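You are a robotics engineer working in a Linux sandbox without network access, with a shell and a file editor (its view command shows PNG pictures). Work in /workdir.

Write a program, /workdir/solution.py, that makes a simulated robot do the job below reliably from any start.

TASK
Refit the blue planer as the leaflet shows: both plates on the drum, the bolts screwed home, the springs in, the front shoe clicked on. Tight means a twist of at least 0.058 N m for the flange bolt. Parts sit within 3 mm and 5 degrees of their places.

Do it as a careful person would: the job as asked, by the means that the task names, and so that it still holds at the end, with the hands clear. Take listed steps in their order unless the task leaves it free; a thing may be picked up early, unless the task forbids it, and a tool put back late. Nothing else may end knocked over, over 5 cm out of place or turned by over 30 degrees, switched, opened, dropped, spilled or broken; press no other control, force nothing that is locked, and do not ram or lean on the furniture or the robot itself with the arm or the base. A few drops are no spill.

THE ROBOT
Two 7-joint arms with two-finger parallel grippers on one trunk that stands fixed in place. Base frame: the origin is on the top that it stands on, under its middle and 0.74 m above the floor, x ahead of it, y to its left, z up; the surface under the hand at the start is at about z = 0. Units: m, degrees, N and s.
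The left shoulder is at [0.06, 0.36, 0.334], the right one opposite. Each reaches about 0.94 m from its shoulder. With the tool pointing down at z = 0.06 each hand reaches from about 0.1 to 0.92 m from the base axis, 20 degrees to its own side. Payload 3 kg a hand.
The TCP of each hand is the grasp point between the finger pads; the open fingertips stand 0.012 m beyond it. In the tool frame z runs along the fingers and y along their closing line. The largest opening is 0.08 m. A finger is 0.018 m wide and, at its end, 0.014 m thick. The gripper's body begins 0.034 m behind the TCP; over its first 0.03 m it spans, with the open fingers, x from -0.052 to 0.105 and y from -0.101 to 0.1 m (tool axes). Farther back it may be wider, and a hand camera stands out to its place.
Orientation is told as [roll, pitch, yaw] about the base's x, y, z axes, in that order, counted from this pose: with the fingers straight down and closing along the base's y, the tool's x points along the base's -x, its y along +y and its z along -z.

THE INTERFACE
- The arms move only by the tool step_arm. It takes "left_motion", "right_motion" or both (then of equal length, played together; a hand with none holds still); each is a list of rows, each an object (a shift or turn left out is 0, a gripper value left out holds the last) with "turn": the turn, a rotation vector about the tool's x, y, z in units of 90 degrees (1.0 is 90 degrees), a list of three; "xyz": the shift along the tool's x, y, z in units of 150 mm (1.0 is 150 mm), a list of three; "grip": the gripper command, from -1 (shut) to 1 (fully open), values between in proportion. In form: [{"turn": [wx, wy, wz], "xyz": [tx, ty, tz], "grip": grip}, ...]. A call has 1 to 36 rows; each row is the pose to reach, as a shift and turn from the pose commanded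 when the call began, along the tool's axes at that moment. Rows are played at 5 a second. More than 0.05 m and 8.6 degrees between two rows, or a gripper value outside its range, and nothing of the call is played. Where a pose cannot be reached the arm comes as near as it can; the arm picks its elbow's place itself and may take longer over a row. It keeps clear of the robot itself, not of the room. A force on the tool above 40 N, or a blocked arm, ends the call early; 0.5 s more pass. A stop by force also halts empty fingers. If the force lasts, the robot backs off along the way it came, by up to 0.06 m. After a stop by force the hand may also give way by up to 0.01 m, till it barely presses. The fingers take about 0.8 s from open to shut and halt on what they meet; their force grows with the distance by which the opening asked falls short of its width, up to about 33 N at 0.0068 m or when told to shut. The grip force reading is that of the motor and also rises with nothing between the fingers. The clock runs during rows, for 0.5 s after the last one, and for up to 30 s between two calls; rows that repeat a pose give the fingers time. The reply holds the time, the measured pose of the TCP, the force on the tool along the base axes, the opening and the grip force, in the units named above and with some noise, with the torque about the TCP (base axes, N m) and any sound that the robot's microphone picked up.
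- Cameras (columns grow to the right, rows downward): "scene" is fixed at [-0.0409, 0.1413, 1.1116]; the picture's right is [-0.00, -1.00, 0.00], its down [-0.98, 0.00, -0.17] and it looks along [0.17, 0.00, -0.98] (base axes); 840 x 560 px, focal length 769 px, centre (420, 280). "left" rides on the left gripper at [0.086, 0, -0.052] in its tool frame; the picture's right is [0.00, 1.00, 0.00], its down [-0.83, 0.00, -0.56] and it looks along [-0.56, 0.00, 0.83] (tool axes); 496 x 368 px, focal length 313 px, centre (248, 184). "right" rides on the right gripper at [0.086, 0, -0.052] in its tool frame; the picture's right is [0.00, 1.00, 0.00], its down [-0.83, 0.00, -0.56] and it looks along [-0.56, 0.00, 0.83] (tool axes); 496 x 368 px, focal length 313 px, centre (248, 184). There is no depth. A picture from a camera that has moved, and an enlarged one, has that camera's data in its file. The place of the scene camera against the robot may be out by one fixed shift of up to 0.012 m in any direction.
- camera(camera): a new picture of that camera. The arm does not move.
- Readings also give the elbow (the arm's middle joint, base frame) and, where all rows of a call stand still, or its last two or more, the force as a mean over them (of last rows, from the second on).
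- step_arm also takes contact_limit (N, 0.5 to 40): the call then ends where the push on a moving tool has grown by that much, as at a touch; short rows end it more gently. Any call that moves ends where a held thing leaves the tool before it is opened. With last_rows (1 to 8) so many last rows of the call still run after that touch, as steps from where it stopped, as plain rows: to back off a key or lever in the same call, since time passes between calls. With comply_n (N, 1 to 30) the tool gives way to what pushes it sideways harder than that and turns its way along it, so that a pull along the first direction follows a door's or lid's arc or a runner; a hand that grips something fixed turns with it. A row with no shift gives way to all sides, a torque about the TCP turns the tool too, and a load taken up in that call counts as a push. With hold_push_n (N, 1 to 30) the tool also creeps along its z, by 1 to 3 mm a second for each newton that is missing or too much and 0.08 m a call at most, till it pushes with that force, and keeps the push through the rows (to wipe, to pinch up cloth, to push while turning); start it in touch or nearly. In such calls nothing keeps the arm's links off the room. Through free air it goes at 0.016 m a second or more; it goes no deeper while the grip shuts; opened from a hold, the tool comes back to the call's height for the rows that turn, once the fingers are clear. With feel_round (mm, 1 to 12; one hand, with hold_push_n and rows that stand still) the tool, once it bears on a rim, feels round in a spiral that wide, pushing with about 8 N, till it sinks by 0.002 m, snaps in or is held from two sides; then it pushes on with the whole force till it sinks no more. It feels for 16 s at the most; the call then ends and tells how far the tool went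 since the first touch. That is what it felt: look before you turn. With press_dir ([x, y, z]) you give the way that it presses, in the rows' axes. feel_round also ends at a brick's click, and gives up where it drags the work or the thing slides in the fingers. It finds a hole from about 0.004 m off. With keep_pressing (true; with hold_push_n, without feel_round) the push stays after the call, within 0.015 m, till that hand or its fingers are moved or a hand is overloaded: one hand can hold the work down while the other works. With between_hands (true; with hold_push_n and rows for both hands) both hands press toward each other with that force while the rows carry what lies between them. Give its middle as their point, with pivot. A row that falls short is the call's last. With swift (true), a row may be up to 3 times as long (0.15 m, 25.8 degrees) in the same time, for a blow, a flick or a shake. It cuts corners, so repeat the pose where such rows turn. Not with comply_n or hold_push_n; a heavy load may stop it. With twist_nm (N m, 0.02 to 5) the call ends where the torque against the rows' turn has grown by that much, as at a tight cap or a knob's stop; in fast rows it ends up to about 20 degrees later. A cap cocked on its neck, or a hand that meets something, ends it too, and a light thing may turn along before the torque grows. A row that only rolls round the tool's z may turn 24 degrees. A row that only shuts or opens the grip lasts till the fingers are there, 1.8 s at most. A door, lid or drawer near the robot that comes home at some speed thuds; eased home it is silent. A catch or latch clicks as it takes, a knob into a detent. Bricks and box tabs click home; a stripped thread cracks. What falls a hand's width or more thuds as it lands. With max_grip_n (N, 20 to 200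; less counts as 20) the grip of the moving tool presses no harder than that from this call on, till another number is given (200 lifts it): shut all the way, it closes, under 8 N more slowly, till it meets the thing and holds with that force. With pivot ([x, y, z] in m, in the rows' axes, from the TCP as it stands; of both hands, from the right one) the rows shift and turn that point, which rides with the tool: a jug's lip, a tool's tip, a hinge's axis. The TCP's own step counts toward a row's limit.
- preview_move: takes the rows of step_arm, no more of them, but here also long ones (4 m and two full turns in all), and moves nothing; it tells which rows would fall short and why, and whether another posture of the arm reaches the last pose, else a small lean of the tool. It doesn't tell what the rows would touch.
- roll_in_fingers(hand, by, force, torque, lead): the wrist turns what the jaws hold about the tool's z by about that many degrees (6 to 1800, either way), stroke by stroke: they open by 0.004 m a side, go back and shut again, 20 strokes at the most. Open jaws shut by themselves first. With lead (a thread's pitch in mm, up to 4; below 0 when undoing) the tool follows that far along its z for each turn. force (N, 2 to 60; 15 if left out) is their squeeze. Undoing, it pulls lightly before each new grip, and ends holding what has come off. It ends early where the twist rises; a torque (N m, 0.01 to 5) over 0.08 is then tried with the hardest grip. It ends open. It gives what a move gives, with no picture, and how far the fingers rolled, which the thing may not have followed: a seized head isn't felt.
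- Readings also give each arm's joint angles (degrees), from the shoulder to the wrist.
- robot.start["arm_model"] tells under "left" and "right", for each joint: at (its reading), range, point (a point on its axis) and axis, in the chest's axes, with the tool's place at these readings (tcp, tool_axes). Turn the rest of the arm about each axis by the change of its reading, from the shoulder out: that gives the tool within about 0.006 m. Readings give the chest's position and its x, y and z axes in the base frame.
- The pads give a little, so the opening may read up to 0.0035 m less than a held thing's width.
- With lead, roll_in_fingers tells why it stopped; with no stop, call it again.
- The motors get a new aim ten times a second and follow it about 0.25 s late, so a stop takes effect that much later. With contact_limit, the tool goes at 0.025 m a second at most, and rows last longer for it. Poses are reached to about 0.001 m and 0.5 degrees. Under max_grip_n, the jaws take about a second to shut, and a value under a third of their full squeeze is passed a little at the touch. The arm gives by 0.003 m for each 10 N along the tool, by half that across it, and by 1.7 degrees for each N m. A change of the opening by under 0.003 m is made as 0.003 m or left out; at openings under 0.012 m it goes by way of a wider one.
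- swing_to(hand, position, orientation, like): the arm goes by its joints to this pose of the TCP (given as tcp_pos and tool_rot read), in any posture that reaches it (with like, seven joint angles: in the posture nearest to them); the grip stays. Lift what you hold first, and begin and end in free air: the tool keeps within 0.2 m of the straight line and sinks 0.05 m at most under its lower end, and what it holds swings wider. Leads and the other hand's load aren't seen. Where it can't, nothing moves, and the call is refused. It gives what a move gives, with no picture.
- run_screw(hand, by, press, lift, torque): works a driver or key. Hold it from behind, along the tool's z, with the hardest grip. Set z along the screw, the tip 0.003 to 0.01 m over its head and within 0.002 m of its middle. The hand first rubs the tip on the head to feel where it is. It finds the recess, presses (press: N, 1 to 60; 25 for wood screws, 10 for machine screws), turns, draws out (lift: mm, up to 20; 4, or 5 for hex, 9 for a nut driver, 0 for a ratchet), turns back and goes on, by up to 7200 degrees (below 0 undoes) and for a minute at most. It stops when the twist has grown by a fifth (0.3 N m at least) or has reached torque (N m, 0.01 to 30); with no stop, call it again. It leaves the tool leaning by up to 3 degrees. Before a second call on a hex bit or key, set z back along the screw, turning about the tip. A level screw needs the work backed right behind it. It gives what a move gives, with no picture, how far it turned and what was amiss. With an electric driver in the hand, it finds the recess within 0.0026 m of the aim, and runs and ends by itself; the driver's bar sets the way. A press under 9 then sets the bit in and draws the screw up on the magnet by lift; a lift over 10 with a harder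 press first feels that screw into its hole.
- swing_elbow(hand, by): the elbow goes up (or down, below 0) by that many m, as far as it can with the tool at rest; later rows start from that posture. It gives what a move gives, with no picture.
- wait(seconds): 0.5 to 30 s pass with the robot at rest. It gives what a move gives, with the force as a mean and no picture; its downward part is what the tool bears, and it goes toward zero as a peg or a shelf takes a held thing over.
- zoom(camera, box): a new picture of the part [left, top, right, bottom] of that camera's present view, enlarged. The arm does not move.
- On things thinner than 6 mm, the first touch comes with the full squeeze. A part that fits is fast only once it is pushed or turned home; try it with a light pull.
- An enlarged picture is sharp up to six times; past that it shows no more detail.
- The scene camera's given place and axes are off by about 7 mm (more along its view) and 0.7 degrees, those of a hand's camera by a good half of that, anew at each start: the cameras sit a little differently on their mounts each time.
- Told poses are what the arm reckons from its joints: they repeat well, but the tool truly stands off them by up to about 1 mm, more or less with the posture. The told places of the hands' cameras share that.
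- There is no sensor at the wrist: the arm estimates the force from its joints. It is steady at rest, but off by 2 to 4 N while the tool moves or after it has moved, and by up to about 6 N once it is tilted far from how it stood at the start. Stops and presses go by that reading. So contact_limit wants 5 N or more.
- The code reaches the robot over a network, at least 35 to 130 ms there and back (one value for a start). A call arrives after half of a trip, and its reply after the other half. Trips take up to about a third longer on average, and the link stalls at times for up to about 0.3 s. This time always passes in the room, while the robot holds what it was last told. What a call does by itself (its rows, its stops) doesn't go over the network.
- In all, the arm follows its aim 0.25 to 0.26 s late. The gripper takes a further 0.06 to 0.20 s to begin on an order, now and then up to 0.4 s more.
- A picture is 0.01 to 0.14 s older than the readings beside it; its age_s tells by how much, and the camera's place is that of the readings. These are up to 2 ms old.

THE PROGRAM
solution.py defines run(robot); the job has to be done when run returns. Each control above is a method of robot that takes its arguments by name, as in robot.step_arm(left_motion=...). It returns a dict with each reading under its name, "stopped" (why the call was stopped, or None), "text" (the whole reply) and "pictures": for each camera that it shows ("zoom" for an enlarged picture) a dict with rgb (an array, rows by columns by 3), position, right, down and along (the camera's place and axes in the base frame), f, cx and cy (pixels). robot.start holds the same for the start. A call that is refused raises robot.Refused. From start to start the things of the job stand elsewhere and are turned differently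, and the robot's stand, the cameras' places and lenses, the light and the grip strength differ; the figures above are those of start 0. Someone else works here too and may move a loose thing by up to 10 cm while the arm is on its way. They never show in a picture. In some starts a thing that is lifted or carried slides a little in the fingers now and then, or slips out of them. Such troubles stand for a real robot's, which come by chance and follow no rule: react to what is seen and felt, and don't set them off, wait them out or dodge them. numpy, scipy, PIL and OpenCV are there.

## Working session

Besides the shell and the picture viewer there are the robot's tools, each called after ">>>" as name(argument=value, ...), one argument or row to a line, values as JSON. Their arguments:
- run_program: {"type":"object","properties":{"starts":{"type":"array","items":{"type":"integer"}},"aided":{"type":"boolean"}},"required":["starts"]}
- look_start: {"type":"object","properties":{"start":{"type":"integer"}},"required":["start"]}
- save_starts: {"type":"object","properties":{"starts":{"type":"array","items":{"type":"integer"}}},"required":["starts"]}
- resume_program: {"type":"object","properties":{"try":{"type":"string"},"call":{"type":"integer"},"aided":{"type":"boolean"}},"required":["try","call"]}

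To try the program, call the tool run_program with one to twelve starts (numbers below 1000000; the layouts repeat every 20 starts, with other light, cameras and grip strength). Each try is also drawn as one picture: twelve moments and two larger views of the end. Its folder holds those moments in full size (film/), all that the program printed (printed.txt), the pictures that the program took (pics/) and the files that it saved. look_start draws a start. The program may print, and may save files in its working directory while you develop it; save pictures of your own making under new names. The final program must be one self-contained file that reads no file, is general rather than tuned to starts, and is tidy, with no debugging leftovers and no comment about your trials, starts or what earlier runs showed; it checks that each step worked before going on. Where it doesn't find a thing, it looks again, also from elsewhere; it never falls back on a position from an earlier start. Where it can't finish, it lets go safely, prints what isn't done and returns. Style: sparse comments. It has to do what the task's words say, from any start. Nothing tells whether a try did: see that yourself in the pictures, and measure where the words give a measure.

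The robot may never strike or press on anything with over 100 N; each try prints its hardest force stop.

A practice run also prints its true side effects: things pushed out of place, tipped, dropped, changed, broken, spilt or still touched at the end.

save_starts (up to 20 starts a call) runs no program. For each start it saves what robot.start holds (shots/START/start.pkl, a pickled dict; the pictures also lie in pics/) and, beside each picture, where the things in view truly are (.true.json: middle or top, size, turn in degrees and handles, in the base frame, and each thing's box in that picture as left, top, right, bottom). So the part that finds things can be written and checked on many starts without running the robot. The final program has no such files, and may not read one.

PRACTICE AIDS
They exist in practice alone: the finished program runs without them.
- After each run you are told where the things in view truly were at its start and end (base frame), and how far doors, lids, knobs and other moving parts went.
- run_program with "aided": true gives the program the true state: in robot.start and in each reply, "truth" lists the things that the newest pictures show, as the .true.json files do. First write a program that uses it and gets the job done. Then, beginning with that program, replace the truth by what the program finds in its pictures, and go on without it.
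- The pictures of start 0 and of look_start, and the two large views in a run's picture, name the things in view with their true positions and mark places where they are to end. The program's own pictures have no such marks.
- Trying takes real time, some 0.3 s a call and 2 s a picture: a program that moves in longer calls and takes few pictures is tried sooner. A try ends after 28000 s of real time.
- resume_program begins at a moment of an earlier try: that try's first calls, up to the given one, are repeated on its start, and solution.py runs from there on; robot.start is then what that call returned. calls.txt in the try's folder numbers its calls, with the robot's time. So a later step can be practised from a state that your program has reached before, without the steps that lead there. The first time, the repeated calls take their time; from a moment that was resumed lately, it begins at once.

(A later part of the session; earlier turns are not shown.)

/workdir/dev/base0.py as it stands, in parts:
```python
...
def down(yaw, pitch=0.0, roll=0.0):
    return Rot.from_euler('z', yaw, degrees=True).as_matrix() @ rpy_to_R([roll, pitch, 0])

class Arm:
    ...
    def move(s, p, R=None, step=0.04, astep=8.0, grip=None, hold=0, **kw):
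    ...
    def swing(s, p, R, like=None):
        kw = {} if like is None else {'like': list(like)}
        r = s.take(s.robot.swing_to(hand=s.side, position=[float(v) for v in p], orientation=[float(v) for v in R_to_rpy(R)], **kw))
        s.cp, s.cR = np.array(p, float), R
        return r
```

```bash
cd /workdir; cat > dev/mont.py <<'EOF'
import sys, glob, os
from PIL import Image, ImageDraw
def mont(files, out, cols=3, scale=1.0):
    ims=[Image.open(f).convert('RGB') for f in files]
    w=int(max(i.size[0] for i in ims)*scale); h=int(max(i.size[1] for i in ims)*scale)
    rows=(len(ims)+cols-1)//cols
    im=Image.new('RGB',(w*cols,h*rows))
    for j,(i,f) in enumerate(zip(ims,files)):
        i=i.resize((int(i.size[0]*scale),int(i.size[1]*scale)),Image.LANCZOS)
        ImageDraw.Draw(i).text((4,4),os.path.basename(f),fill=(255,255,0))
        im.paste(i,((j%cols)*w,(j//cols)*h))
    im.save(out)
if __name__=='__main__':
    mont(sys.argv[4:], sys.argv[1], int(sys.argv[2]), float(sys.argv[3]))
EOF
ls runs/003_start9/pics/*.png; python3 -c "
from PIL import Image; import glob
for f in sorted(glob.glob('runs/003_start9/pics/*.png')): print(f, Image.open(f).size)"; python3 dev/mont.py view/a.png 3 1 $(ls runs/003_start9/pics/*zoom.png | head -6);  python3 dev/mont.py view/b.png 3 1 $(ls runs/003_start9/pics/*zoom.png | tail -5)
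```

```text
runs/003_start9/pics/000_left.png
runs/003_start9/pics/000_right.png
runs/003_start9/pics/000_scene.png
runs/003_start9/pics/003_right.png
runs/003_start9/pics/004_zoom.png
runs/003_start9/pics/007_zoom.png
runs/003_start9/pics/009_right.png
runs/003_start9/pics/010_zoom.png
runs/003_start9/pics/012_zoom.png
runs/003_start9/pics/015_right.png
runs/003_start9/pics/016_zoom.png
runs/003_start9/pics/018_right.png
runs/003_start9/pics/019_zoom.png
runs/003_start9/pics/021_right.png
runs/003_start9/pics/022_zoom.png
runs/003_start9/pics/025_right.png
runs/003_start9/pics/026_zoom.png
runs/003_start9/pics/028_zoom.png
runs/003_start9/pics/030_zoom.png
runs/003_start9/pics/033_zoom.png
runs/003_start9/pics/000_left.png (496, 368)
runs/003_start9/pics/000_right.png (496, 368)
runs/003_start9/pics/000_scene.png (840, 560)
runs/003_start9/pics/003_right.png (496, 368)
runs/003_start9/pics/004_zoom.png (496, 368)
runs/003_start9/pics/007_zoom.png (496, 368)
runs/003_start9/pics/009_right.png (496, 368)
runs/003_start9/pics/010_zoom.png (496, 368)
runs/003_start9/pics/012_zoom.png (496, 368)
runs/003_start9/pics/015_right.png (496, 368)
runs/003_start9/pics/016_zoom.png (496, 368)
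runs/003_start9/pics/018_right.png (496, 368)
runs/003_start9/pics/019_zoom.png (496, 368)
runs/003_start9/pics/021_right.png (496, 368)
runs/003_start9/pics/022_zoom.png (496, 368)
runs/003_start9/pics/025_right.png (496, 368)
runs/003_start9/pics/026_zoom.png (496, 368)
runs/003_start9/pics/028_zoom.png (496, 368)
runs/003_start9/pics/030_zoom.png (496, 368)
runs/003_start9/pics/033_zoom.png (496, 368)
```

View /workdir/view/a.png

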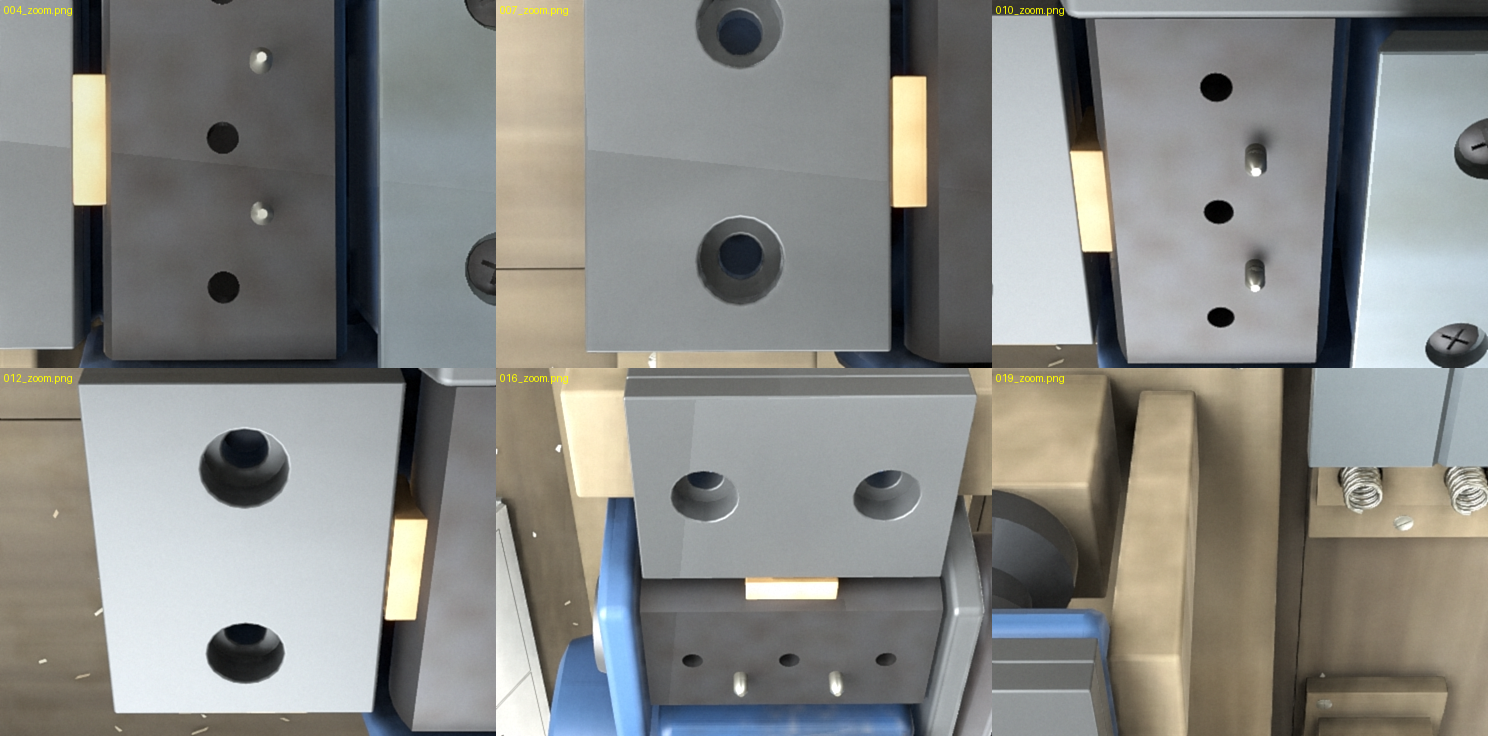

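View /workdir/view/b.png

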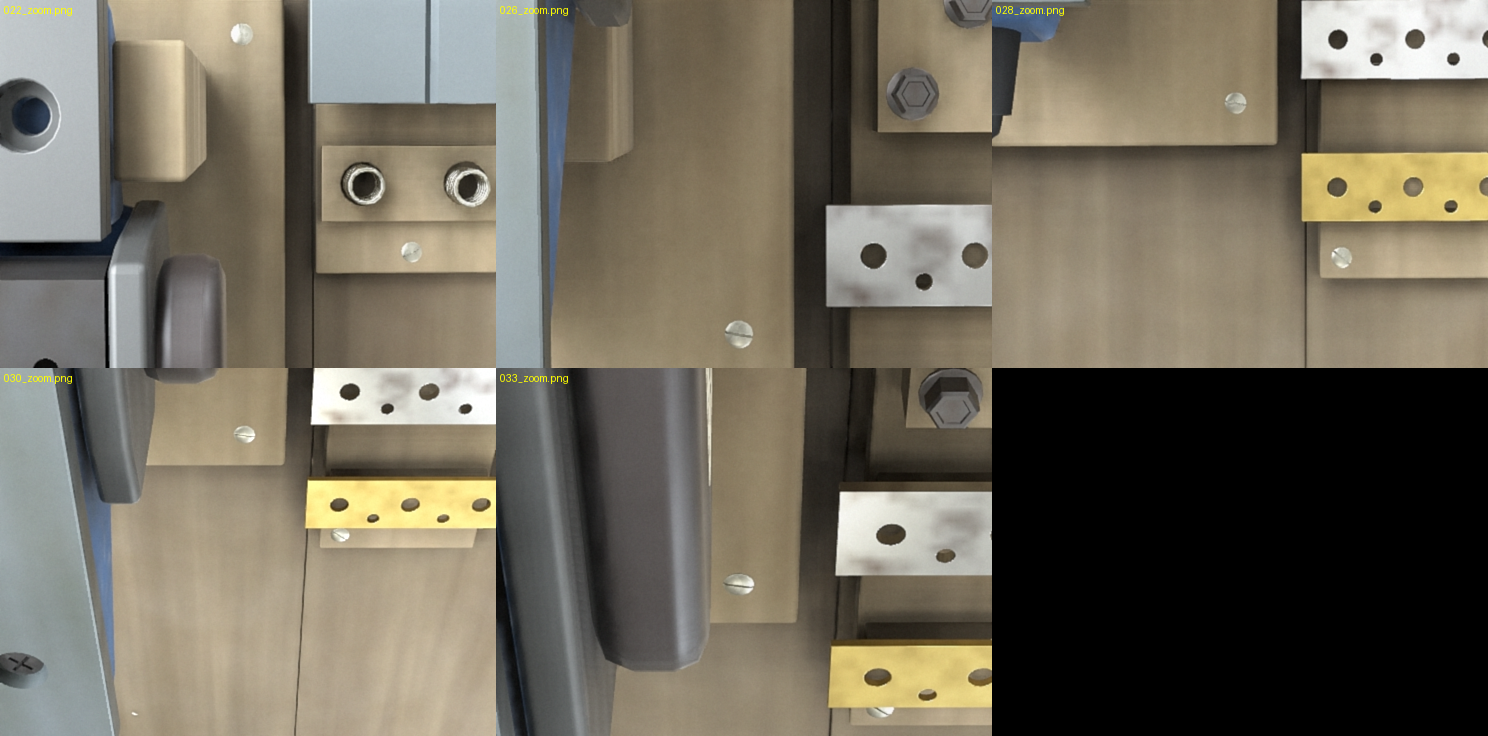

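View /workdir/runs/004_start11/pics/000_scene.png

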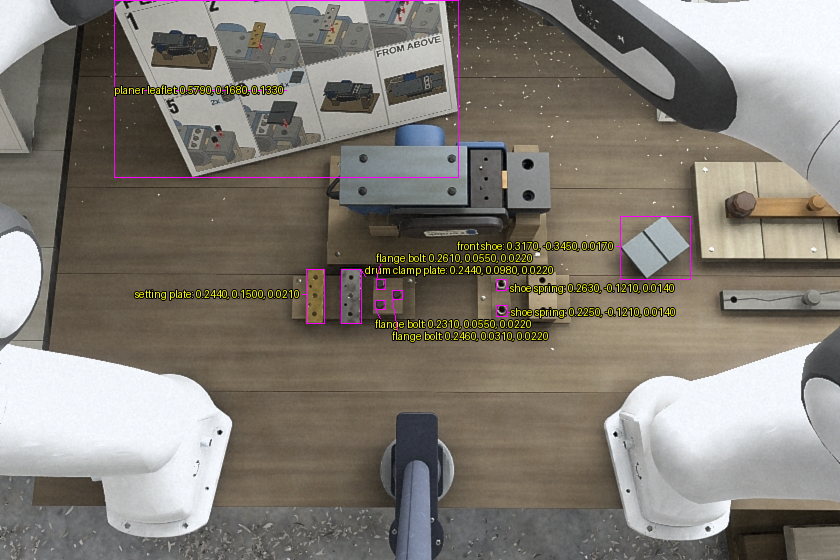

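```bash
cd /workdir; python3 dev/mont.py view/a.png 3 1 $(ls runs/003_start9/pics/*right.png | tail -6); python3 -c "
import pickle, numpy as np
for i in range(20):
    s=pickle.load(open(f'shots/{i}/start.pkl','rb'))
    p=s['pictures']['scene']
    print(i, p['position'], p['along'], p['f'], s['left_tcp_pos'], s['right_tcp_pos'], s['pictures']['left']['f'], s['pictures']['right']['f'], s['left_tool_rot'],s['right_tool_rot'])
    for h in ('left','right'):
        from scipy.spatial.transform import Rotation as Rot
        R=Rot.from_euler('xyz',s[h+'_tool_rot'],degrees=True).as_matrix()@np.diag([-1,1,-1])
        q=s['pictures'][h]
        print('     ',h,np.round(R.T@(q['position']-s[h+'_tcp_pos']),4),np.round(R.T@q['along'],3),np.round(R.T@q['right'],3))
"
```

```text
0 [-0.0409  0.1413  1.1116] [ 0.1741  0.     -0.9847] 769.3 [0.5162, 0.4165, 0.4019] [0.4852, -0.006, 0.4513] 312.6 312.6 [0.3, -0.1, -0.2] [0.0, 0.0, 0.0]
      left [ 0.0866  0.001  -0.0519] [-0.562 -0.001  0.827] [-0.002  1.    -0.   ]
      right [ 0.0866 -0.0005 -0.0521] [-0.563  0.     0.827] [-0.001  1.    -0.001]
1 [ 0.1531 -0.5795  0.6547] [ 0.2913  0.7156 -0.6349] 761.6 [0.4648, 0.3003, 0.4503] [0.5695, -0.0292, 0.3778] 312.6 312.6 [0.1, 0.0, 0.0] [0.0, 0.0, 0.0]
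      left [ 0.0869 -0.0001 -0.0521] [-0.562 -0.001  0.827] [-0.001  1.     0.   ]
      right [ 0.0863 -0.0004 -0.0522] [-0.562 -0.001  0.827] [-0.001  1.     0.   ]
2 [-0.2726 -0.4585  0.4851] [ 0.5755  0.7394 -0.3495] 668.4 [0.3744, 0.4308, 0.4345] [0.522, 0.0427, 0.3814] 312.6 312.6 [0.0, 0.0, 0.0] [0.0, 0.0, 0.0]
      left [ 0.087  -0.0001 -0.0525] [-0.563  0.     0.827] [-0.001  1.    -0.001]
      right [ 0.0864 -0.0002 -0.0523] [-0.564  0.001  0.826] [-0.001  1.    -0.002]
3 [-0.2812 -0.48    0.3937] [ 0.5947  0.7696 -0.2325] 710.1 [0.3947, 0.4857, 0.4276] [0.4814, 0.0587, 0.4081] 312.6 312.6 [0.0, 0.0, 0.0] [0.0, 0.0, 0.0]
      left [ 0.0858 -0.0005 -0.0521] [-0.563  0.     0.826] [-0.     1.    -0.001]
      right [ 0.086   0.     -0.0523] [-0.563 -0.     0.826] [-0.  1.  0.]
4 [-0.0411  0.1213  1.0297] [ 0.2438  0.0102 -0.9698] 680.5 [0.4631, 0.4899, 0.4161] [0.5505, 0.1035, 0.3451] 312.6 312.6 [0.0, 0.1, 0.1] [0.1, -0.1, 0.0]
      left [ 0.0871 -0.     -0.052 ] [-0.563 -0.002  0.827] [-0.002  1.     0.001]
      right [ 0.0864 -0.0001 -0.0522] [-0.561 -0.002  0.828] [-0.001  1.     0.001]
5 [-0.3443 -0.4702  0.4012] [ 0.6335  0.7308 -0.2543] 665.8 [0.3755, 0.4808, 0.4504] [0.4794, 0.0752, 0.4379] 312.6 312.6 [0.0, 0.0, 0.0] [0.0, 0.0, 0.0]
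      left [ 0.0872  0.0005 -0.0521] [-0.562  0.     0.827] [0.001 1.    0.   ]
      right [ 0.0866 -0.0004 -0.052 ] [-0.562  0.001  0.827] [ 0.001  1.    -0.   ]
6 [0.044  0.127  1.0708] [ 0.2296 -0.0423 -0.9724] 769.3 [0.4724, 0.3915, 0.4524] [0.5162, -0.0881, 0.3521] 312.6 312.6 [0.0, 0.0, 0.1] [0.0, 0.0, 0.0]
      left [ 0.0858  0.     -0.0518] [-0.564  0.002  0.826] [ 0.     1.    -0.002]
      right [ 0.0866  0.     -0.0519] [-0.563  0.002  0.826] [ 0.002  1.    -0.002]
7 [ 0.1016 -0.6814  0.5543] [ 0.2644  0.8548 -0.4466] 620.3 [0.5489, 0.3827, 0.4269] [0.4811, -0.063, 0.3849] 312.6 312.6 [0.0, 0.0, 0.0] [-0.1, 0.0, -0.1]
      left [ 0.0873 -0.0004 -0.052 ] [-0.562 -0.     0.827] [0. 1. 0.]
      right [ 0.0846 -0.0001 -0.0495] [-0.563 -0.     0.827] [0.001 1.    0.001]
8 [-0.3945 -0.4606  0.4265] [ 0.7131  0.6522 -0.2571] 736.6 [0.4858, 0.464, 0.3532] [0.4841, -0.0272, 0.4309] 312.6 312.6 [0.0, 0.0, 0.0] [0.0, 0.0, 0.1]
      left [ 0.086   0.0009 -0.0517] [-0.564 -0.001  0.826] [-0.002  1.     0.   ]
      right [ 0.0868  0.0003 -0.0522] [-0.563 -0.002  0.826] [-0.002  1.     0.   ]
9 [0.1235 0.783  0.5667] [ 0.2734 -0.8725 -0.4049] 699.5 [0.53, 0.2044, 0.3827] [0.4766, -0.2662, 0.454] 312.6 312.6 [0.0, 0.1, 0.0] [0.0, 0.0, 0.0]
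      left [ 0.0859 -0.0009 -0.0524] [-0.564  0.001  0.826] [-0.001  1.    -0.001]
      right [ 0.0861  0.     -0.0522] [-0.564  0.001  0.826] [ 0.     1.    -0.001]
10 [-0.0973  0.1404  0.9901] [ 0.4382 -0.0474 -0.8976] 537.4 [0.3738, 0.3758, 0.4122] [0.5299, -0.0124, 0.4392] 312.6 312.6 [0.0, 0.0, 0.1] [0.0, 0.0, 0.0]
      left [ 0.0871 -0.0009 -0.0519] [-0.563 -0.     0.826] [-0.  1.  0.]
      right [ 0.0862  0.0001 -0.0525] [-0.563 -0.001  0.826] [-0.     1.     0.001]
11 [ 0.0414 -0.004   1.0895] [ 2.208e-01  7.000e-04 -9.753e-01] 759.7 [0.6077, 0.2612, 0.351] [0.5162, -0.1317, 0.4068] 312.6 312.6 [0.0, 0.0, 0.0] [0.0, 0.0, 0.0]
      left [ 0.0873  0.0002 -0.0519] [-0.563  0.     0.827] [-0.001  1.    -0.001]
      right [ 0.0865 -0.0005 -0.052 ] [-0.563  0.001  0.826] [ 0.  1. -0.]
12 [-0.0044  0.1267  1.1341] [ 0.3399 -0.072  -0.9377] 533.3 [0.5728, 0.293, 0.4357] [0.5783, -0.2469, 0.4524] 312.6 312.6 [0.0, 0.0, 0.0] [0.0, 0.0, 0.1]
      left [ 0.0862 -0.0007 -0.0519] [-0.562  0.     0.827] [0.001 1.    0.   ]
      right [ 0.0862  0.0001 -0.052 ] [-0.562  0.     0.827] [0.001 1.    0.   ]
13 [-0.3689 -0.4392  0.4203] [ 0.6755  0.6906 -0.2582] 716.2 [0.4266, 0.526, 0.4466] [0.484, 0.0346, 0.4234] 312.6 312.6 [0.1, -0.1, 0.0] [0.0, 0.0, 0.0]
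      left [ 0.086  -0.0004 -0.0521] [-0.562 -0.     0.827] [-0.  1.  0.]
      right [ 0.0864  0.0002 -0.0519] [-0.563  0.001  0.826] [ 0.001  1.    -0.001]
14 [-0.0221 -0.0125  1.0581] [ 0.1749  0.0117 -0.9845] 702.7 [0.4374, 0.2737, 0.3761] [0.5117, -0.123, 0.3662] 312.6 312.6 [0.0, 0.0, 0.0] [0.0, 0.0, 0.0]
      left [ 0.0861 -0.0002 -0.0522] [-0.563 -0.     0.827] [0. 1. 0.]
      right [ 0.0865  0.0001 -0.052 ] [-0.562  0.     0.827] [-0.  1. -0.]
15 [-0.024   0.2153  1.0342] [ 0.3539 -0.0653 -0.933 ] 670.6 [0.4257, 0.4253, 0.3997] [0.5148, 0.0343, 0.3622] 312.6 312.6 [0.1, 0.0, -0.1] [0.0, 0.0, 0.1]
      left [ 0.0859  0.0012 -0.0523] [-0.563  0.001  0.826] [ 0.001  1.    -0.   ]
      right [ 0.0866  0.0002 -0.052 ] [-0.564  0.001  0.826] [ 0.     1.    -0.001]
16 [0.0154 0.0288 1.123 ] [ 0.2331 -0.0173 -0.9723] 769.3 [0.5213, 0.1748, 0.4379] [0.4799, -0.2719, 0.4064] 312.6 312.6 [0.0, 0.0, 0.0] [0.0, 0.0, 0.1]
      left [ 0.0867  0.0007 -0.0521] [-0.562  0.     0.827] [0. 1. 0.]
      right [ 0.0867  0.0001 -0.0521] [-0.562 -0.001  0.827] [-0.001  1.     0.   ]
17 [-0.0948  0.0038  0.8698] [ 0.3825  0.0224 -0.9237] 329.7 [0.4222, 0.4835, 0.4452] [0.4852, -0.0157, 0.3772] 312.6 312.6 [0.1, -0.1, 0.0] [0.1, 0.1, -0.1]
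      left [ 0.0867  0.0008 -0.052 ] [-0.562 -0.002  0.827] [-0.002  1.     0.   ]
      right [ 0.0865 -0.0004 -0.052 ] [-0.563 -0.002  0.827] [-0.003  1.     0.001]
18 [ 0.0671 -0.0367  1.0458] [ 0.1834  0.3246 -0.9279] 500.3 [0.384, 0.5517, 0.4129] [0.4766, 0.0907, 0.361] 312.6 312.6 [0.1, 0.0, 0.0] [0.0, 0.0, 0.0]
      left [ 0.087   0.0003 -0.0521] [-0.561 -0.     0.828] [-0.002  1.    -0.001]
      right [ 0.0864 -0.0005 -0.0521] [-0.56   0.001  0.828] [-0.001  1.    -0.001]
19 [-0.0897  0.0699  1.027 ] [ 0.4323  0.0062 -0.9017] 620.8 [0.5554, 0.2099, 0.3993] [0.4559, -0.2549, 0.3451] 312.6 312.6 [0.0, 0.0, 0.0] [0.0, 0.0, 0.1]
      left [ 0.0862  0.001  -0.052 ] [-0.562 -0.002  0.827] [-0.001  1.     0.002]
      right [ 0.0868 -0.0004 -0.0523] [-0.562 -0.002  0.827] [-0.001  1.     0.001]
```

View /workdir/view/a.png

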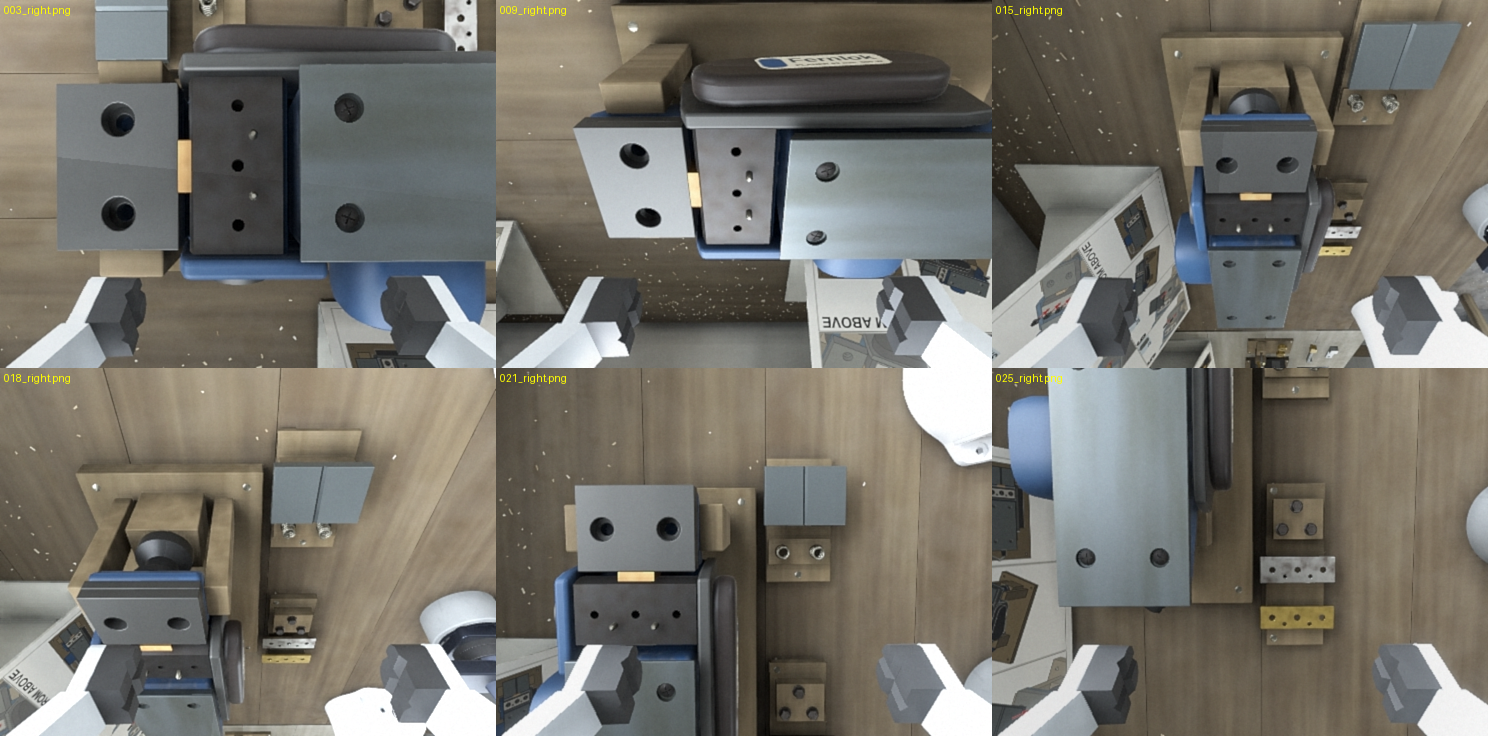

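```bash
cd /workdir; cat > dev/e3.py <<'EOF'
CAMP = np.array([0.086,0,-0.052])
CAM_ALONG = np.array([-0.563,0,0.8266])
def view_pose(target, dist, yaw, pitch):
    R = down(yaw, pitch)
    c = np.array(target) - R @ CAM_ALONG * dist
    return c - R @ CAMP, R
def proj(pic, X):
    d = np.array(X) - pic['position']
    z = d @ pic['along']
    return np.array([pic['cx'] + pic['f'] * (d @ pic['right']) / z, pic['cy'] + pic['f'] * (d @ pic['down']) / z])
def run(robot):
    L, Rr = Arm(robot, 'left'), Arm(robot, 'right')
    def zoom_at(a, X, k):
        Rc = a.R @ np.array([[0,1,0],[-0.8266,0,-0.563],CAM_ALONG]).T
        d = Rc.T @ (np.array(X) - a.p - a.R @ CAMP)
        u, v = 248 + 312.6*d[0]/d[2], 184 + 312.6*d[1]/d[2]
        u = np.clip(u, 248/k, 496-248/k); v = np.clip(v, 184/k, 368-184/k)
        return robot.zoom(camera=a.side, box=[u-248/k,v-184/k,u+248/k,v+184/k])
    def shot(a, p, yaw, pitch, X, k):
        R = down(yaw, pitch)
        try:
            r = a.swing(p, R)
        except robot.Refused as e:
            print('refused', p, yaw, pitch, e); return
        print(np.round(p,4), r['stopped'], a.p, r[a.side+'_tool_rot'], a.q, r['text'][:200] if 'clock' not in r['text'][:6] else '')
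        zoom_at(a, X, k)
    robot.zoom(camera='right', box=[0,248,160,368])
    print(robot.step_arm(right_motion=[{'grip':-0.6}])['text'])
    robot.zoom(camera='right', box=[168,248,328,368])
    print(robot.step_arm(right_motion=[{'grip':1}])['text'])
    Rr.move([0.45,-0.45,0.45], down(0,0))
    S=[0.14,-0.2,0.02]
    shot(L,[0.25,-0.1,0.3],-90,0,S,4)
    shot(L,[0.14,-0.19,0.12],-90,0,S,2.5)
    shot(L,[0.14,-0.19,0.10],-90,30,S,1.5)
    shot(L,[0.14,-0.19,0.25],-90,0,S,4)
    shot(L,[0.10,-0.22,0.07],-10,0,S,1.5)
    shot(L,[0.14,-0.22,0.3],-90,0,S,4)
    print(robot.preview_move(left_motion=L.rows([0.14,0,0.03],down(0),step=0.1,astep=30))['text'])
EOF
cat dev/base0.py dev/e3.py > solution.py
```

```text
(no output)
```

>>> run_program(
  starts=[0],
)

```text
start 0: the program ran to its end; ended at 12 s after 15 calls; force stops 0; side effects: none; picture: runs/005_start0/film.png
truly, at the start (base frame, m): setting plate middle [0.144, 0.2, 0.021], turned -90.0 degrees; drum clamp plate middle [0.144, 0.148, 0.022], turned -90.0 degrees; shoe spring middle [0.147, -0.101, 0.014], turned -87.0 degrees; shoe spring middle [0.163, -0.071, 0.014], turned -90.0 degrees; flange bolt middle [0.091, 0.134, 0.007], turned -62.0 degrees; flange bolt middle [0.161, 0.105, 0.022], turned -90.0 degrees; flange bolt middle [0.146, 0.081, 0.022], turned -90.0 degrees; front shoe middle [0.14, -0.2, 0.014], turned -84.0 degrees; planer leaflet middle [0.477, 0.329, 0.133], turned -83.0 degrees
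truly, at the end (base frame, m): setting plate middle [0.144, 0.2, 0.021], turned -90.0 degrees; drum clamp plate middle [0.144, 0.148, 0.022], turned -90.0 degrees; flange bolt middle [0.091, 0.134, 0.007], turned -62.0 degrees; flange bolt middle [0.146, 0.081, 0.022], turned -90.0 degrees; front shoe middle [0.14, -0.2, 0.014], turned -84.0 degrees; latch leaflet middle [0.521, -0.53, 0.133], turned -90.0 degrees; split bar middle [0.142, -0.53, 0.02], turned -90.0 degrees
clock: 1.4
left_tcp_pos: [0.5162, 0.4166, 0.4019]
left_tool_rot: [0.3, -0.1, -0.2]
left_ft_force: [0.1, 0.1, 0.0]
left_mean force: [0.15, 0.12, 0.03]
left_torque: [-0.04, 0.02, 0.0]
left_opening: 0.08
left_grip_force: 0.1
left_joint angles: [-5.7, -17.8, -1.1, 127.4, -0.7, 70.2, -6.8]
left_elbow: [0.0421, 0.36, 0.66]
right_tcp_pos: [0.4851, -0.0059, 0.4512]
right_tool_rot: [0.0, 0.0, 0.0]
right_ft_force: [0.0, 0.0, 0.0]
right_mean force: [0.0, 0.0, 0.0]
right_torque: [0.0, 0.01, 0.0]
right_opening: 0.0163
right_grip_force: 0.2
right_joint angles: [34.6, -1.8, 5.1, 103.1, 0.1, 78.7, 39.6]
right_elbow: [0.1149, -0.313, 0.6518]
right joints allow a turn about the tool's z of: [70.0, -240.0]
chest position: [0.0001, 0.0001, 0.3341]
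chest axes: [[1.0, 0.0, 0.0], [0.0, 1.0, 0.0], [0.0, 0.0, 1.0]]
clock: 2.8
left_tcp_pos: [0.5162, 0.4165, 0.4018]
left_tool_rot: [0.3, -0.1, -0.2]
left_ft_force: [0.1, 0.2, 0.0]
left_mean force: [0.18, 0.13, 0.04]
left_torque: [-0.06, 0.06, -0.01]
left_opening: 0.08
left_grip_force: 0.1
left_joint angles: [-5.7, -17.8, -1.1, 127.4, -0.7, 70.2, -6.8]
left_elbow: [0.0421, 0.36, 0.66]
right_tcp_pos: [0.4851, -0.0059, 0.4512]
right_tool_rot: [0.0, 0.0, 0.0]
right_ft_force: [0.0, 0.0, 0.0]
right_mean force: [0.0, 0.0, -0.01]
right_torque: [-0.01, -0.01, 0.0]
right_opening: 0.0797
right_grip_force: 0.0
right_joint angles: [34.6, -1.8, 5.1, 103.1, 0.1, 78.6, 39.6]
right_elbow: [0.1149, -0.313, 0.6518]
right joints allow a turn about the tool's z of: [70.0, -240.0]
chest position: [0.0001, 0.0001, 0.3341]
chest axes: [[1.0, 0.0, 0.0], [0.0, 1.0, 0.0], [0.0, 0.0, 1.0]]
[ 0.25 -0.1   0.3 ] None [ 0.2504 -0.0998  0.3004] [0.0, 0.0, -90.0] [ 32.8  -7.7  33.9 130.9   5.2  55.7 -26.5] 
[ 0.14 -0.19  0.12] None [ 0.1395 -0.1898  0.1201] [0.0, -0.2, -90.1] [ 61.6  21.5  19.7 126.1 -12.8  34.    0.5] 
refused [0.14, -0.19, 0.1] -90 30 it found no way there; nothing moved
[ 0.14 -0.19  0.25] None [ 0.1397 -0.1901  0.2508] [-0.2, -0.2, -90.0] [ 75.9   6.7   5.9 122.9  -0.6  50.3  -7.9] 
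refused [0.1, -0.22, 0.07] -10 0 it found no way there; nothing moved
refused [0.14, -0.22, 0.3] -90 0 it found no way there; nothing moved
every row is in reach
```

```bash
cd /workdir; python3 dev/mont.py view/a.png 3 1 $(ls runs/005_start0/pics/*zoom.png)
```

```text
(no output)
```

View /workdir/view/a.png

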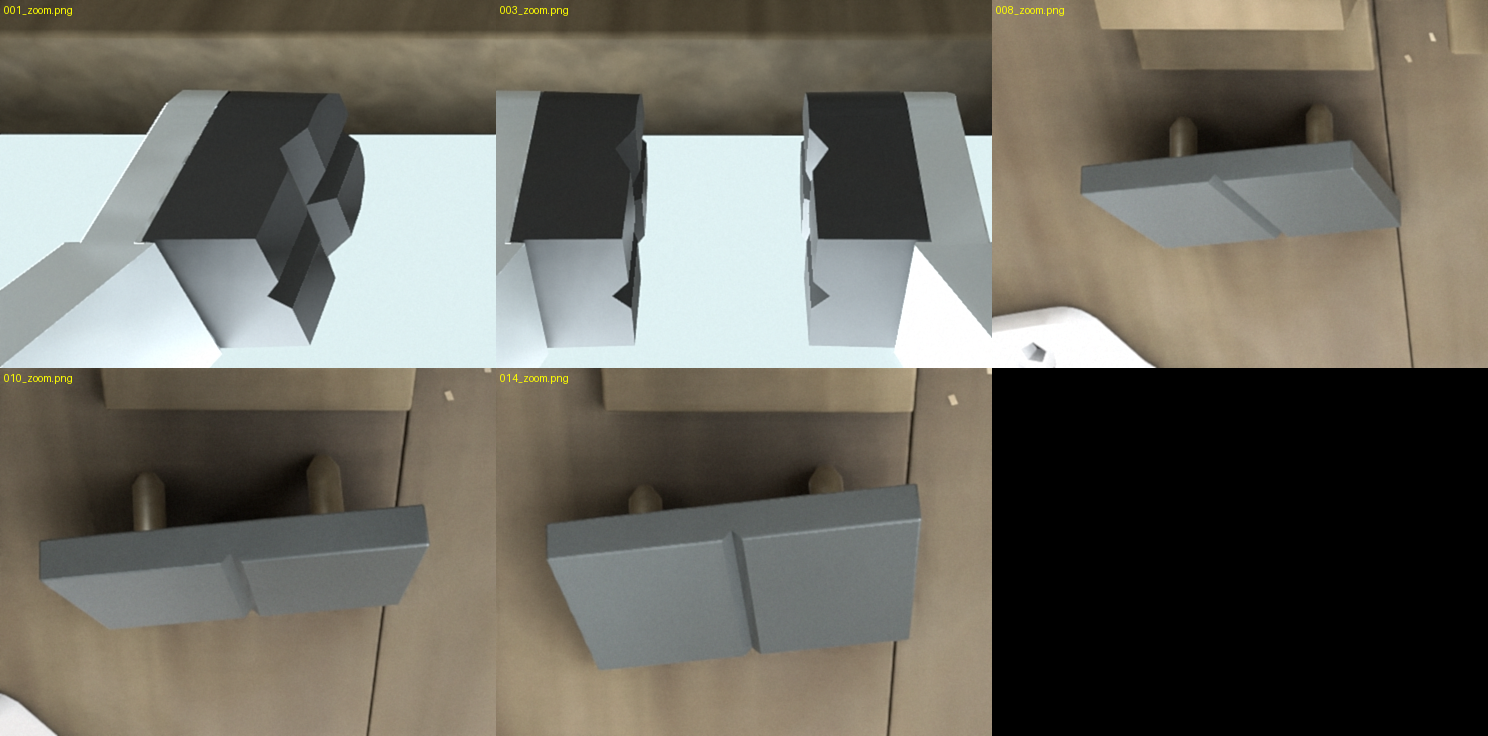

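View /workdir/runs/005_start0/film.png

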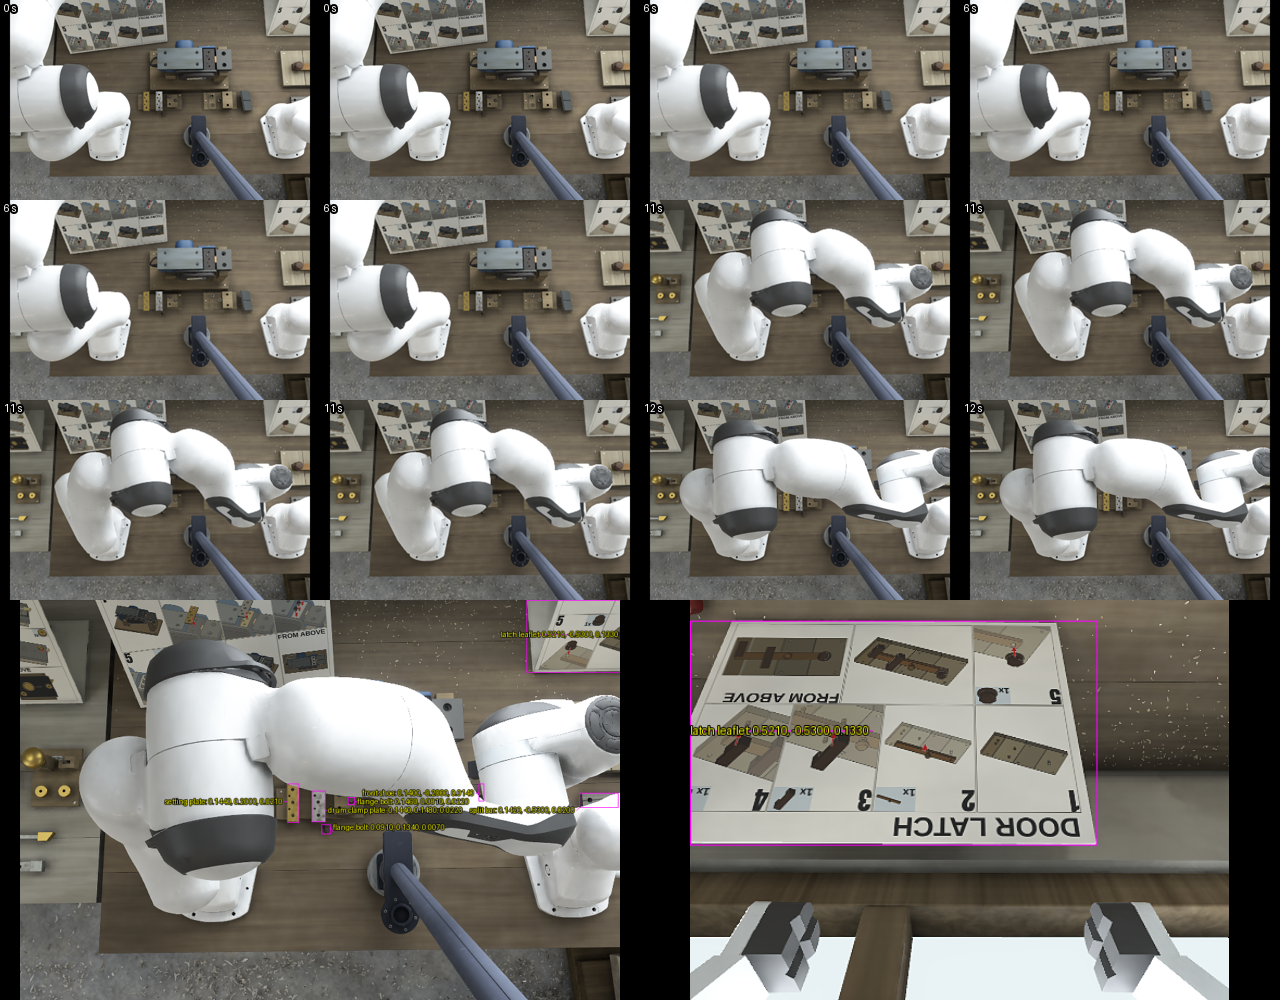

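```bash
cd /workdir
cat > dev/tri.py <<'EOF'
import json, numpy as np, cv2
from PIL import Image
from scipy.optimize import least_squares
from scipy.spatial.transform import Rotation as Rot
def load(f):
    j=json.load(open(f.replace('.png','.json'))); j={k:np.array(v) for k,v in j.items()}
    j['rgb']=np.array(Image.open(f).convert('RGB')); return j
def proj(p,X,he=np.zeros(6)):
    R=np.array([p['right'],p['down'],p['along']]).T
    d=(np.atleast_2d(X)-p['position'])@R
    d=(d-he[3:])@Rot.from_rotvec(he[:3]).as_matrix()
    return np.c_[p['cx']+p['f']*d[:,0]/d[:,2],p['cy']+p['f']*d[:,1]/d[:,2]]
if __name__=='__main__':
    D='runs/003_start9/pics/'
    obs={'004_zoom':{'h1':(223,138),'h2':(223.5,287.5),'pin0':(261.5,57),'pin1':(262.5,214),'w00':(73,75),'w01':(73,205),'w10':(106,75),'w11':(106,205),'d01':(112,358),'d11':(336,358)},
    '007_zoom':{'p0':(244,24),'p1':(244.5,260),'f01':(90,351),'f11':(394,350),'w00':(397,77),'w01':(397,207),'w10':(430,77),'w11':(430,207),'q0':(244.5,33),'q1':(244.5,255)},
    '010_zoom':{'h0':(224,87.5),'h1':(226.5,212),'h2':(229,317),'pin0':(264,171),'pin1':(263,287),'w00':(79,152),'w01':(91,251),'w10':(110,152),'w11':(120,251),'d01':(136,362),'d11':(323,362),'r00':(390,54)},
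    '012_zoom':{'p0':(244.5,99),'p1':(245,285),'f00':(80,15),'f10':(405,15),'f01':(114,344),'f11':(373,344),'w00':(396,151),'w10':(427,151),'w01':(386,251),'w11':(415,251)},
    '016_zoom':{'p1':(209,128),'p0':(391,127),'h2':(196,292.5),'h1':(293,292),'h0':(390,291.5),'f01':(130,28),'f00':(479,27),'f11':(146,209),'f10':(444,208),'pin1':(245,323),'pin0':(342,322)},
    '003_right':{'h0':(237.5,105.5),'h1':(237.8,165.7),'h2':(238,225.3),'f00':(56.5,84),'f10':(178,83.5),'f01':(57,250),'f11':(178.5,249.5),'r00':(300,65),'r01':(301,261)},
    }
    P={k:load(D+k+'.png') for k in obs}
    names=sorted({n for o in obs.values() for n in o})
    names=[n for n in names if sum(n in o for o in obs.values())>=2 and n[0]!='q']
    def res(x):
        r=[]
        for k,o in obs.items():
            for n,uv in o.items():
                if n in names:
                    i=names.index(n); r+=list(proj(P[k],x[6+3*i:9+3*i],x[:6])[0]-uv)
        return np.r_[r,x[:3]/0.01,x[3:6]/0.004]
    s=least_squares(res,np.r_[np.zeros(6),np.tile([0.385,-0.15,0.15],len(names))],loss='soft_l1')
    print(np.degrees(s.x[:3]),s.x[3:6]*1000,np.abs(s.fun).mean())
    X=s.x[6:].reshape(-1,3); h=X[names.index('h1')]; print(h)
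    for n,x in zip(names,X): print(n,np.round((x-h)*1000,1))
EOF
python3 dev/tri.py
```

```text
[0.21098338 0.15836982 0.30215522] [-5.64837997  1.29672381 -2.14012136] 0.3169728050307749
[ 0.37776021 -0.13954778  0.15189528]
d01 [ 39.4 -20.2   0.2]
d11 [39.8 20.1  0.2]
f00 [-38.7 -84.3  -5.4]
f01 [ 38.4 -84.8  -4.8]
f10 [-38.7 -28.   -4.8]
f11 [ 38.8 -28.2  -4.8]
h0 [-27.1  -0.    0.1]
h1 [0. 0. 0.]
h2 [26.9 -0.  -0. ]
p0 [-22.2 -55.8  -5.1]
p1 [ 21.7 -56.   -4.7]
pin0 [-13.5   6.9   5.9]
pin1 [13.6  6.9  5.9]
r00 [-39.9  26.3  13.2]
w00 [-11.9 -27.6  -3.2]
w01 [ 12.  -27.7  -3.4]
w10 [-11.9 -21.7  -3.2]
w11 [ 12.  -21.7  -3.4]
```

```bash
cd /workdir; cat >> dev/base0.py <<'EOF'
CAMP = np.array([0.086,0,-0.052])
CAM_ALONG = np.array([-0.563,0,0.8266])
def view_pose(target, dist, yaw, pitch, roll=0):
    R = down(yaw, pitch, roll)
    c = np.array(target) - R @ CAM_ALONG * dist
    return c - R @ CAMP, R
def zoom_at(a, X, k):
    Rc = a.R @ np.array([[0,1,0],[-0.8266,0,-0.563],CAM_ALONG]).T
    d = Rc.T @ (np.array(X) - a.p - a.R @ CAMP)
    u, v = 248 + 312.6*d[0]/d[2], 184 + 312.6*d[1]/d[2]
    u = np.clip(u, 248/k, 496-248/k); v = np.clip(v, 184/k, 368-184/k)
    return a.robot.zoom(camera=a.side, box=[u-248/k,v-184/k,u+248/k,v+184/k])
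def shot(a, p, yaw, pitch, Xk, roll=0):
    R = down(yaw, pitch, roll)
    r = a.move(p, R, hold=1)
    print(np.round(p,4), r['stopped'], a.p, r[a.side+'_tool_rot'], a.q, r['text'].split('clock')[0])
    if np.linalg.norm(a.p - a.cp) > 0.003: a.cp, a.cR = a.p.copy(), a.R.copy()
    for X, k in Xk: zoom_at(a, X, k)
EOF
cat > dev/e4.py <<'EOF'
def run(robot):
    L, Rr = Arm(robot, 'left'), Arm(robot, 'right')
    H=np.array([0.379,-0.139,0.152])
    B=np.array([0.246,-0.005,0.022]); P=[0.244,0.048,0.022]; P2=[0.244,0.1,0.022]; S=[0.244,-0.171,0.014]; SH=[0.244,-0.229,0.03]
    L.move([0.45,0.45,0.45], down(0,0))
    Rr.move([0.36,-0.15,0.30], down(0,0))
    shot(Rr,[0.33,-0.139,0.21],0,-20,[(H+[0,0.02,0],2.5)])
    shot(Rr,[0.35,-0.139,0.25],90,0,[])
    shot(Rr,[0.379,-0.16,0.205],90,-15,[(H,1.7)])
    shot(Rr,[0.35,-0.139,0.28],0,0,[])
    shot(Rr,[0.24,0.0,0.25],0,0,[])
    shot(Rr,[0.235,0.0,0.055],0,0,[(B,3),(P,1.7)])
    shot(Rr,[0.24,0.07,0.08],0,30,[(P2,2)])
    shot(Rr,[0.27,0.07,0.08],0,30,[(P,1.7),(P2,1.7)])
    shot(Rr,[0.25,0.0,0.09],0,30,[(B,2.5)])
    shot(Rr,[0.24,-0.1,0.1],0,0,[(H+[-0.05,0,-0.07],1)])
    shot(Rr,[0.22,-0.15,0.1],-60,0,[(S,2.5),(SH,1)])
    shot(Rr,[0.22,-0.16,0.065],-90,0,[(S,2.5),(SH,1.5)])
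    shot(Rr,[0.244,-0.19,0.12],-90,30,[(S,3),(SH,1.3)])
    robot.zoom(camera='right', box=[0,248,160,368])
    print(robot.step_arm(right_motion=[{'grip':-0.6}])['right_opening'])
    robot.zoom(camera='right', box=[168,248,328,368])
EOF
cat dev/base0.py dev/e4.py > solution.py
```

```text
(no output)
```

>>> run_program(
  starts=[9],
)

```text
start 9: the program ran to its end; ended at 30 s after 33 calls; force stops 3, the hardest at 45 N; side effects: none; picture: runs/006_start9/film.png
truly, at the start (base frame, m): setting plate middle [0.244, 0.1, 0.021], turned -90.0 degrees; drum clamp plate middle [0.244, 0.048, 0.022], turned -90.0 degrees; shoe spring middle [0.225, -0.17, 0.014], turned -83.0 degrees; shoe spring middle [0.263, -0.171, 0.014], turned -90.0 degrees; flange bolt middle [0.231, 0.005, 0.022], turned -90.0 degrees; flange bolt middle [0.261, 0.005, 0.022], turned -90.0 degrees; flange bolt middle [0.246, -0.019, 0.022], turned -90.0 degrees; front shoe middle [0.244, -0.229, 0.025], turned -90.0 degrees; planer leaflet middle [0.594, 0.138, 0.133], turned -91.0 degrees
truly, at the end (base frame, m): setting plate middle [0.244, 0.1, 0.021], turned -90.0 degrees; drum clamp plate middle [0.244, 0.048, 0.022], turned -90.0 degrees; shoe spring middle [0.225, -0.17, 0.014], turned -83.0 degrees; shoe spring middle [0.263, -0.171, 0.014], turned -90.0 degrees; flange bolt middle [0.231, 0.005, 0.022], turned -90.0 degrees; flange bolt middle [0.261, 0.005, 0.022], turned -90.0 degrees; flange bolt middle [0.246, -0.019, 0.022], turned -90.0 degrees; front shoe middle [0.244, -0.229, 0.025], turned -90.0 degrees; pivot nut middle [0.377, -0.52, 0.049], turned -90.0 degrees
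[ 0.33  -0.139  0.21 ] None [ 0.3306 -0.1392  0.2102] [0.1, -20.0, -0.2] [ 14.6 -33.1  36.5 172.8  11.1  21.5  39. ] 
[ 0.35  -0.139  0.25 ] None [ 0.3498 -0.1388  0.25  ] [0.0, 0.2, 89.9] [ 36.9 -25.7   0.5 158.    0.2  47.9 -52.6] 
[ 0.379 -0.16   0.205] None [ 0.3788 -0.1599  0.2048] [0.1, -14.9, 89.9] [ 42.6 -20.3 -14.3 163.3  16.3  30.2 -74.7] 
[ 0.35  -0.139  0.28 ] None [ 0.3504 -0.1389  0.2794] [-0.2, 0.0, -0.1] [ 19.  -30.1  18.5 155.3  11.1  54.2  28.6] 
[0.24 0.   0.25] None [ 2.398e-01 -2.000e-04  2.498e-01] [-0.3, 0.0, 0.0] [ 27.8 -22.4  36.3 151.1  17.3  48.9  50.4] 
[0.235 0.    0.055] None [ 0.2355 -0.      0.0551] [0.0, -0.1, 0.0] [ 28.5  16.4  28.5 153.1 -33.   14.5  88.1] 
[0.24 0.07 0.08] None [0.2396 0.07   0.0807] [0.0, 29.9, 0.0] [  5.4  34.2  52.2 133.3  -2.8  42.   58.7] 
[0.27 0.07 0.08] stopped in row 2 (right hand): the force on the tool passed its limit at 45 N (the readings are from after the stop); the commanded pose is now the measured one [0.242  0.0693 0.0792] [-0.1, 27.7, 0.1] [  6.5  33.   51.3 134.   -3.8  40.4  59.6] 
[0.25 0.   0.09] stopped in row 2 (right hand): the force on the tool passed its limit at 40 N (the readings are from after the stop); the commanded pose is now the measured one [0.2416 0.0618 0.0808] [-0.3, 28.5, 0.6] [  5.3  32.4  51.8 134.8  -2.8  41.2  58. ] 
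[ 0.24 -0.1   0.1 ] None [ 0.24   -0.1005  0.0996] [0.2, 0.2, -0.1] [ -2.6 -11.3  68.2 169.2  36.4  18.4  30.3] 
[ 0.22 -0.15  0.1 ] None [ 0.2182 -0.1503  0.099 ] [0.2, -0.2, -59.7] [ -3.4 -36.3  81.7 173.8  73.4  37.3  66.5] 
[ 0.22  -0.16   0.065] stopped in row 2 (right hand): the force on the tool passed its limit at 40 N (the readings are from after the stop); the commanded pose is now the measured one [ 0.2172 -0.15    0.0979] [0.5, -0.4, -60.7] [ -3.5 -36.   82.4 173.9  74.   36.7  67.5] 
[ 0.244 -0.19   0.12 ] None [ 0.2162 -0.1509  0.098 ] [1.3, 2.3, -62.0] [ -5.5 -62.   90.8 173.9  90.5  62.   62.1] 
0.0157
```

```bash
cd /workdir; ls runs/006_start9/pics/*zoom.png | wc -l; python3 dev/mont.py view/a.png 4 1 $(ls runs/006_start9/pics/*zoom.png | head -12)
```

```text
17
```

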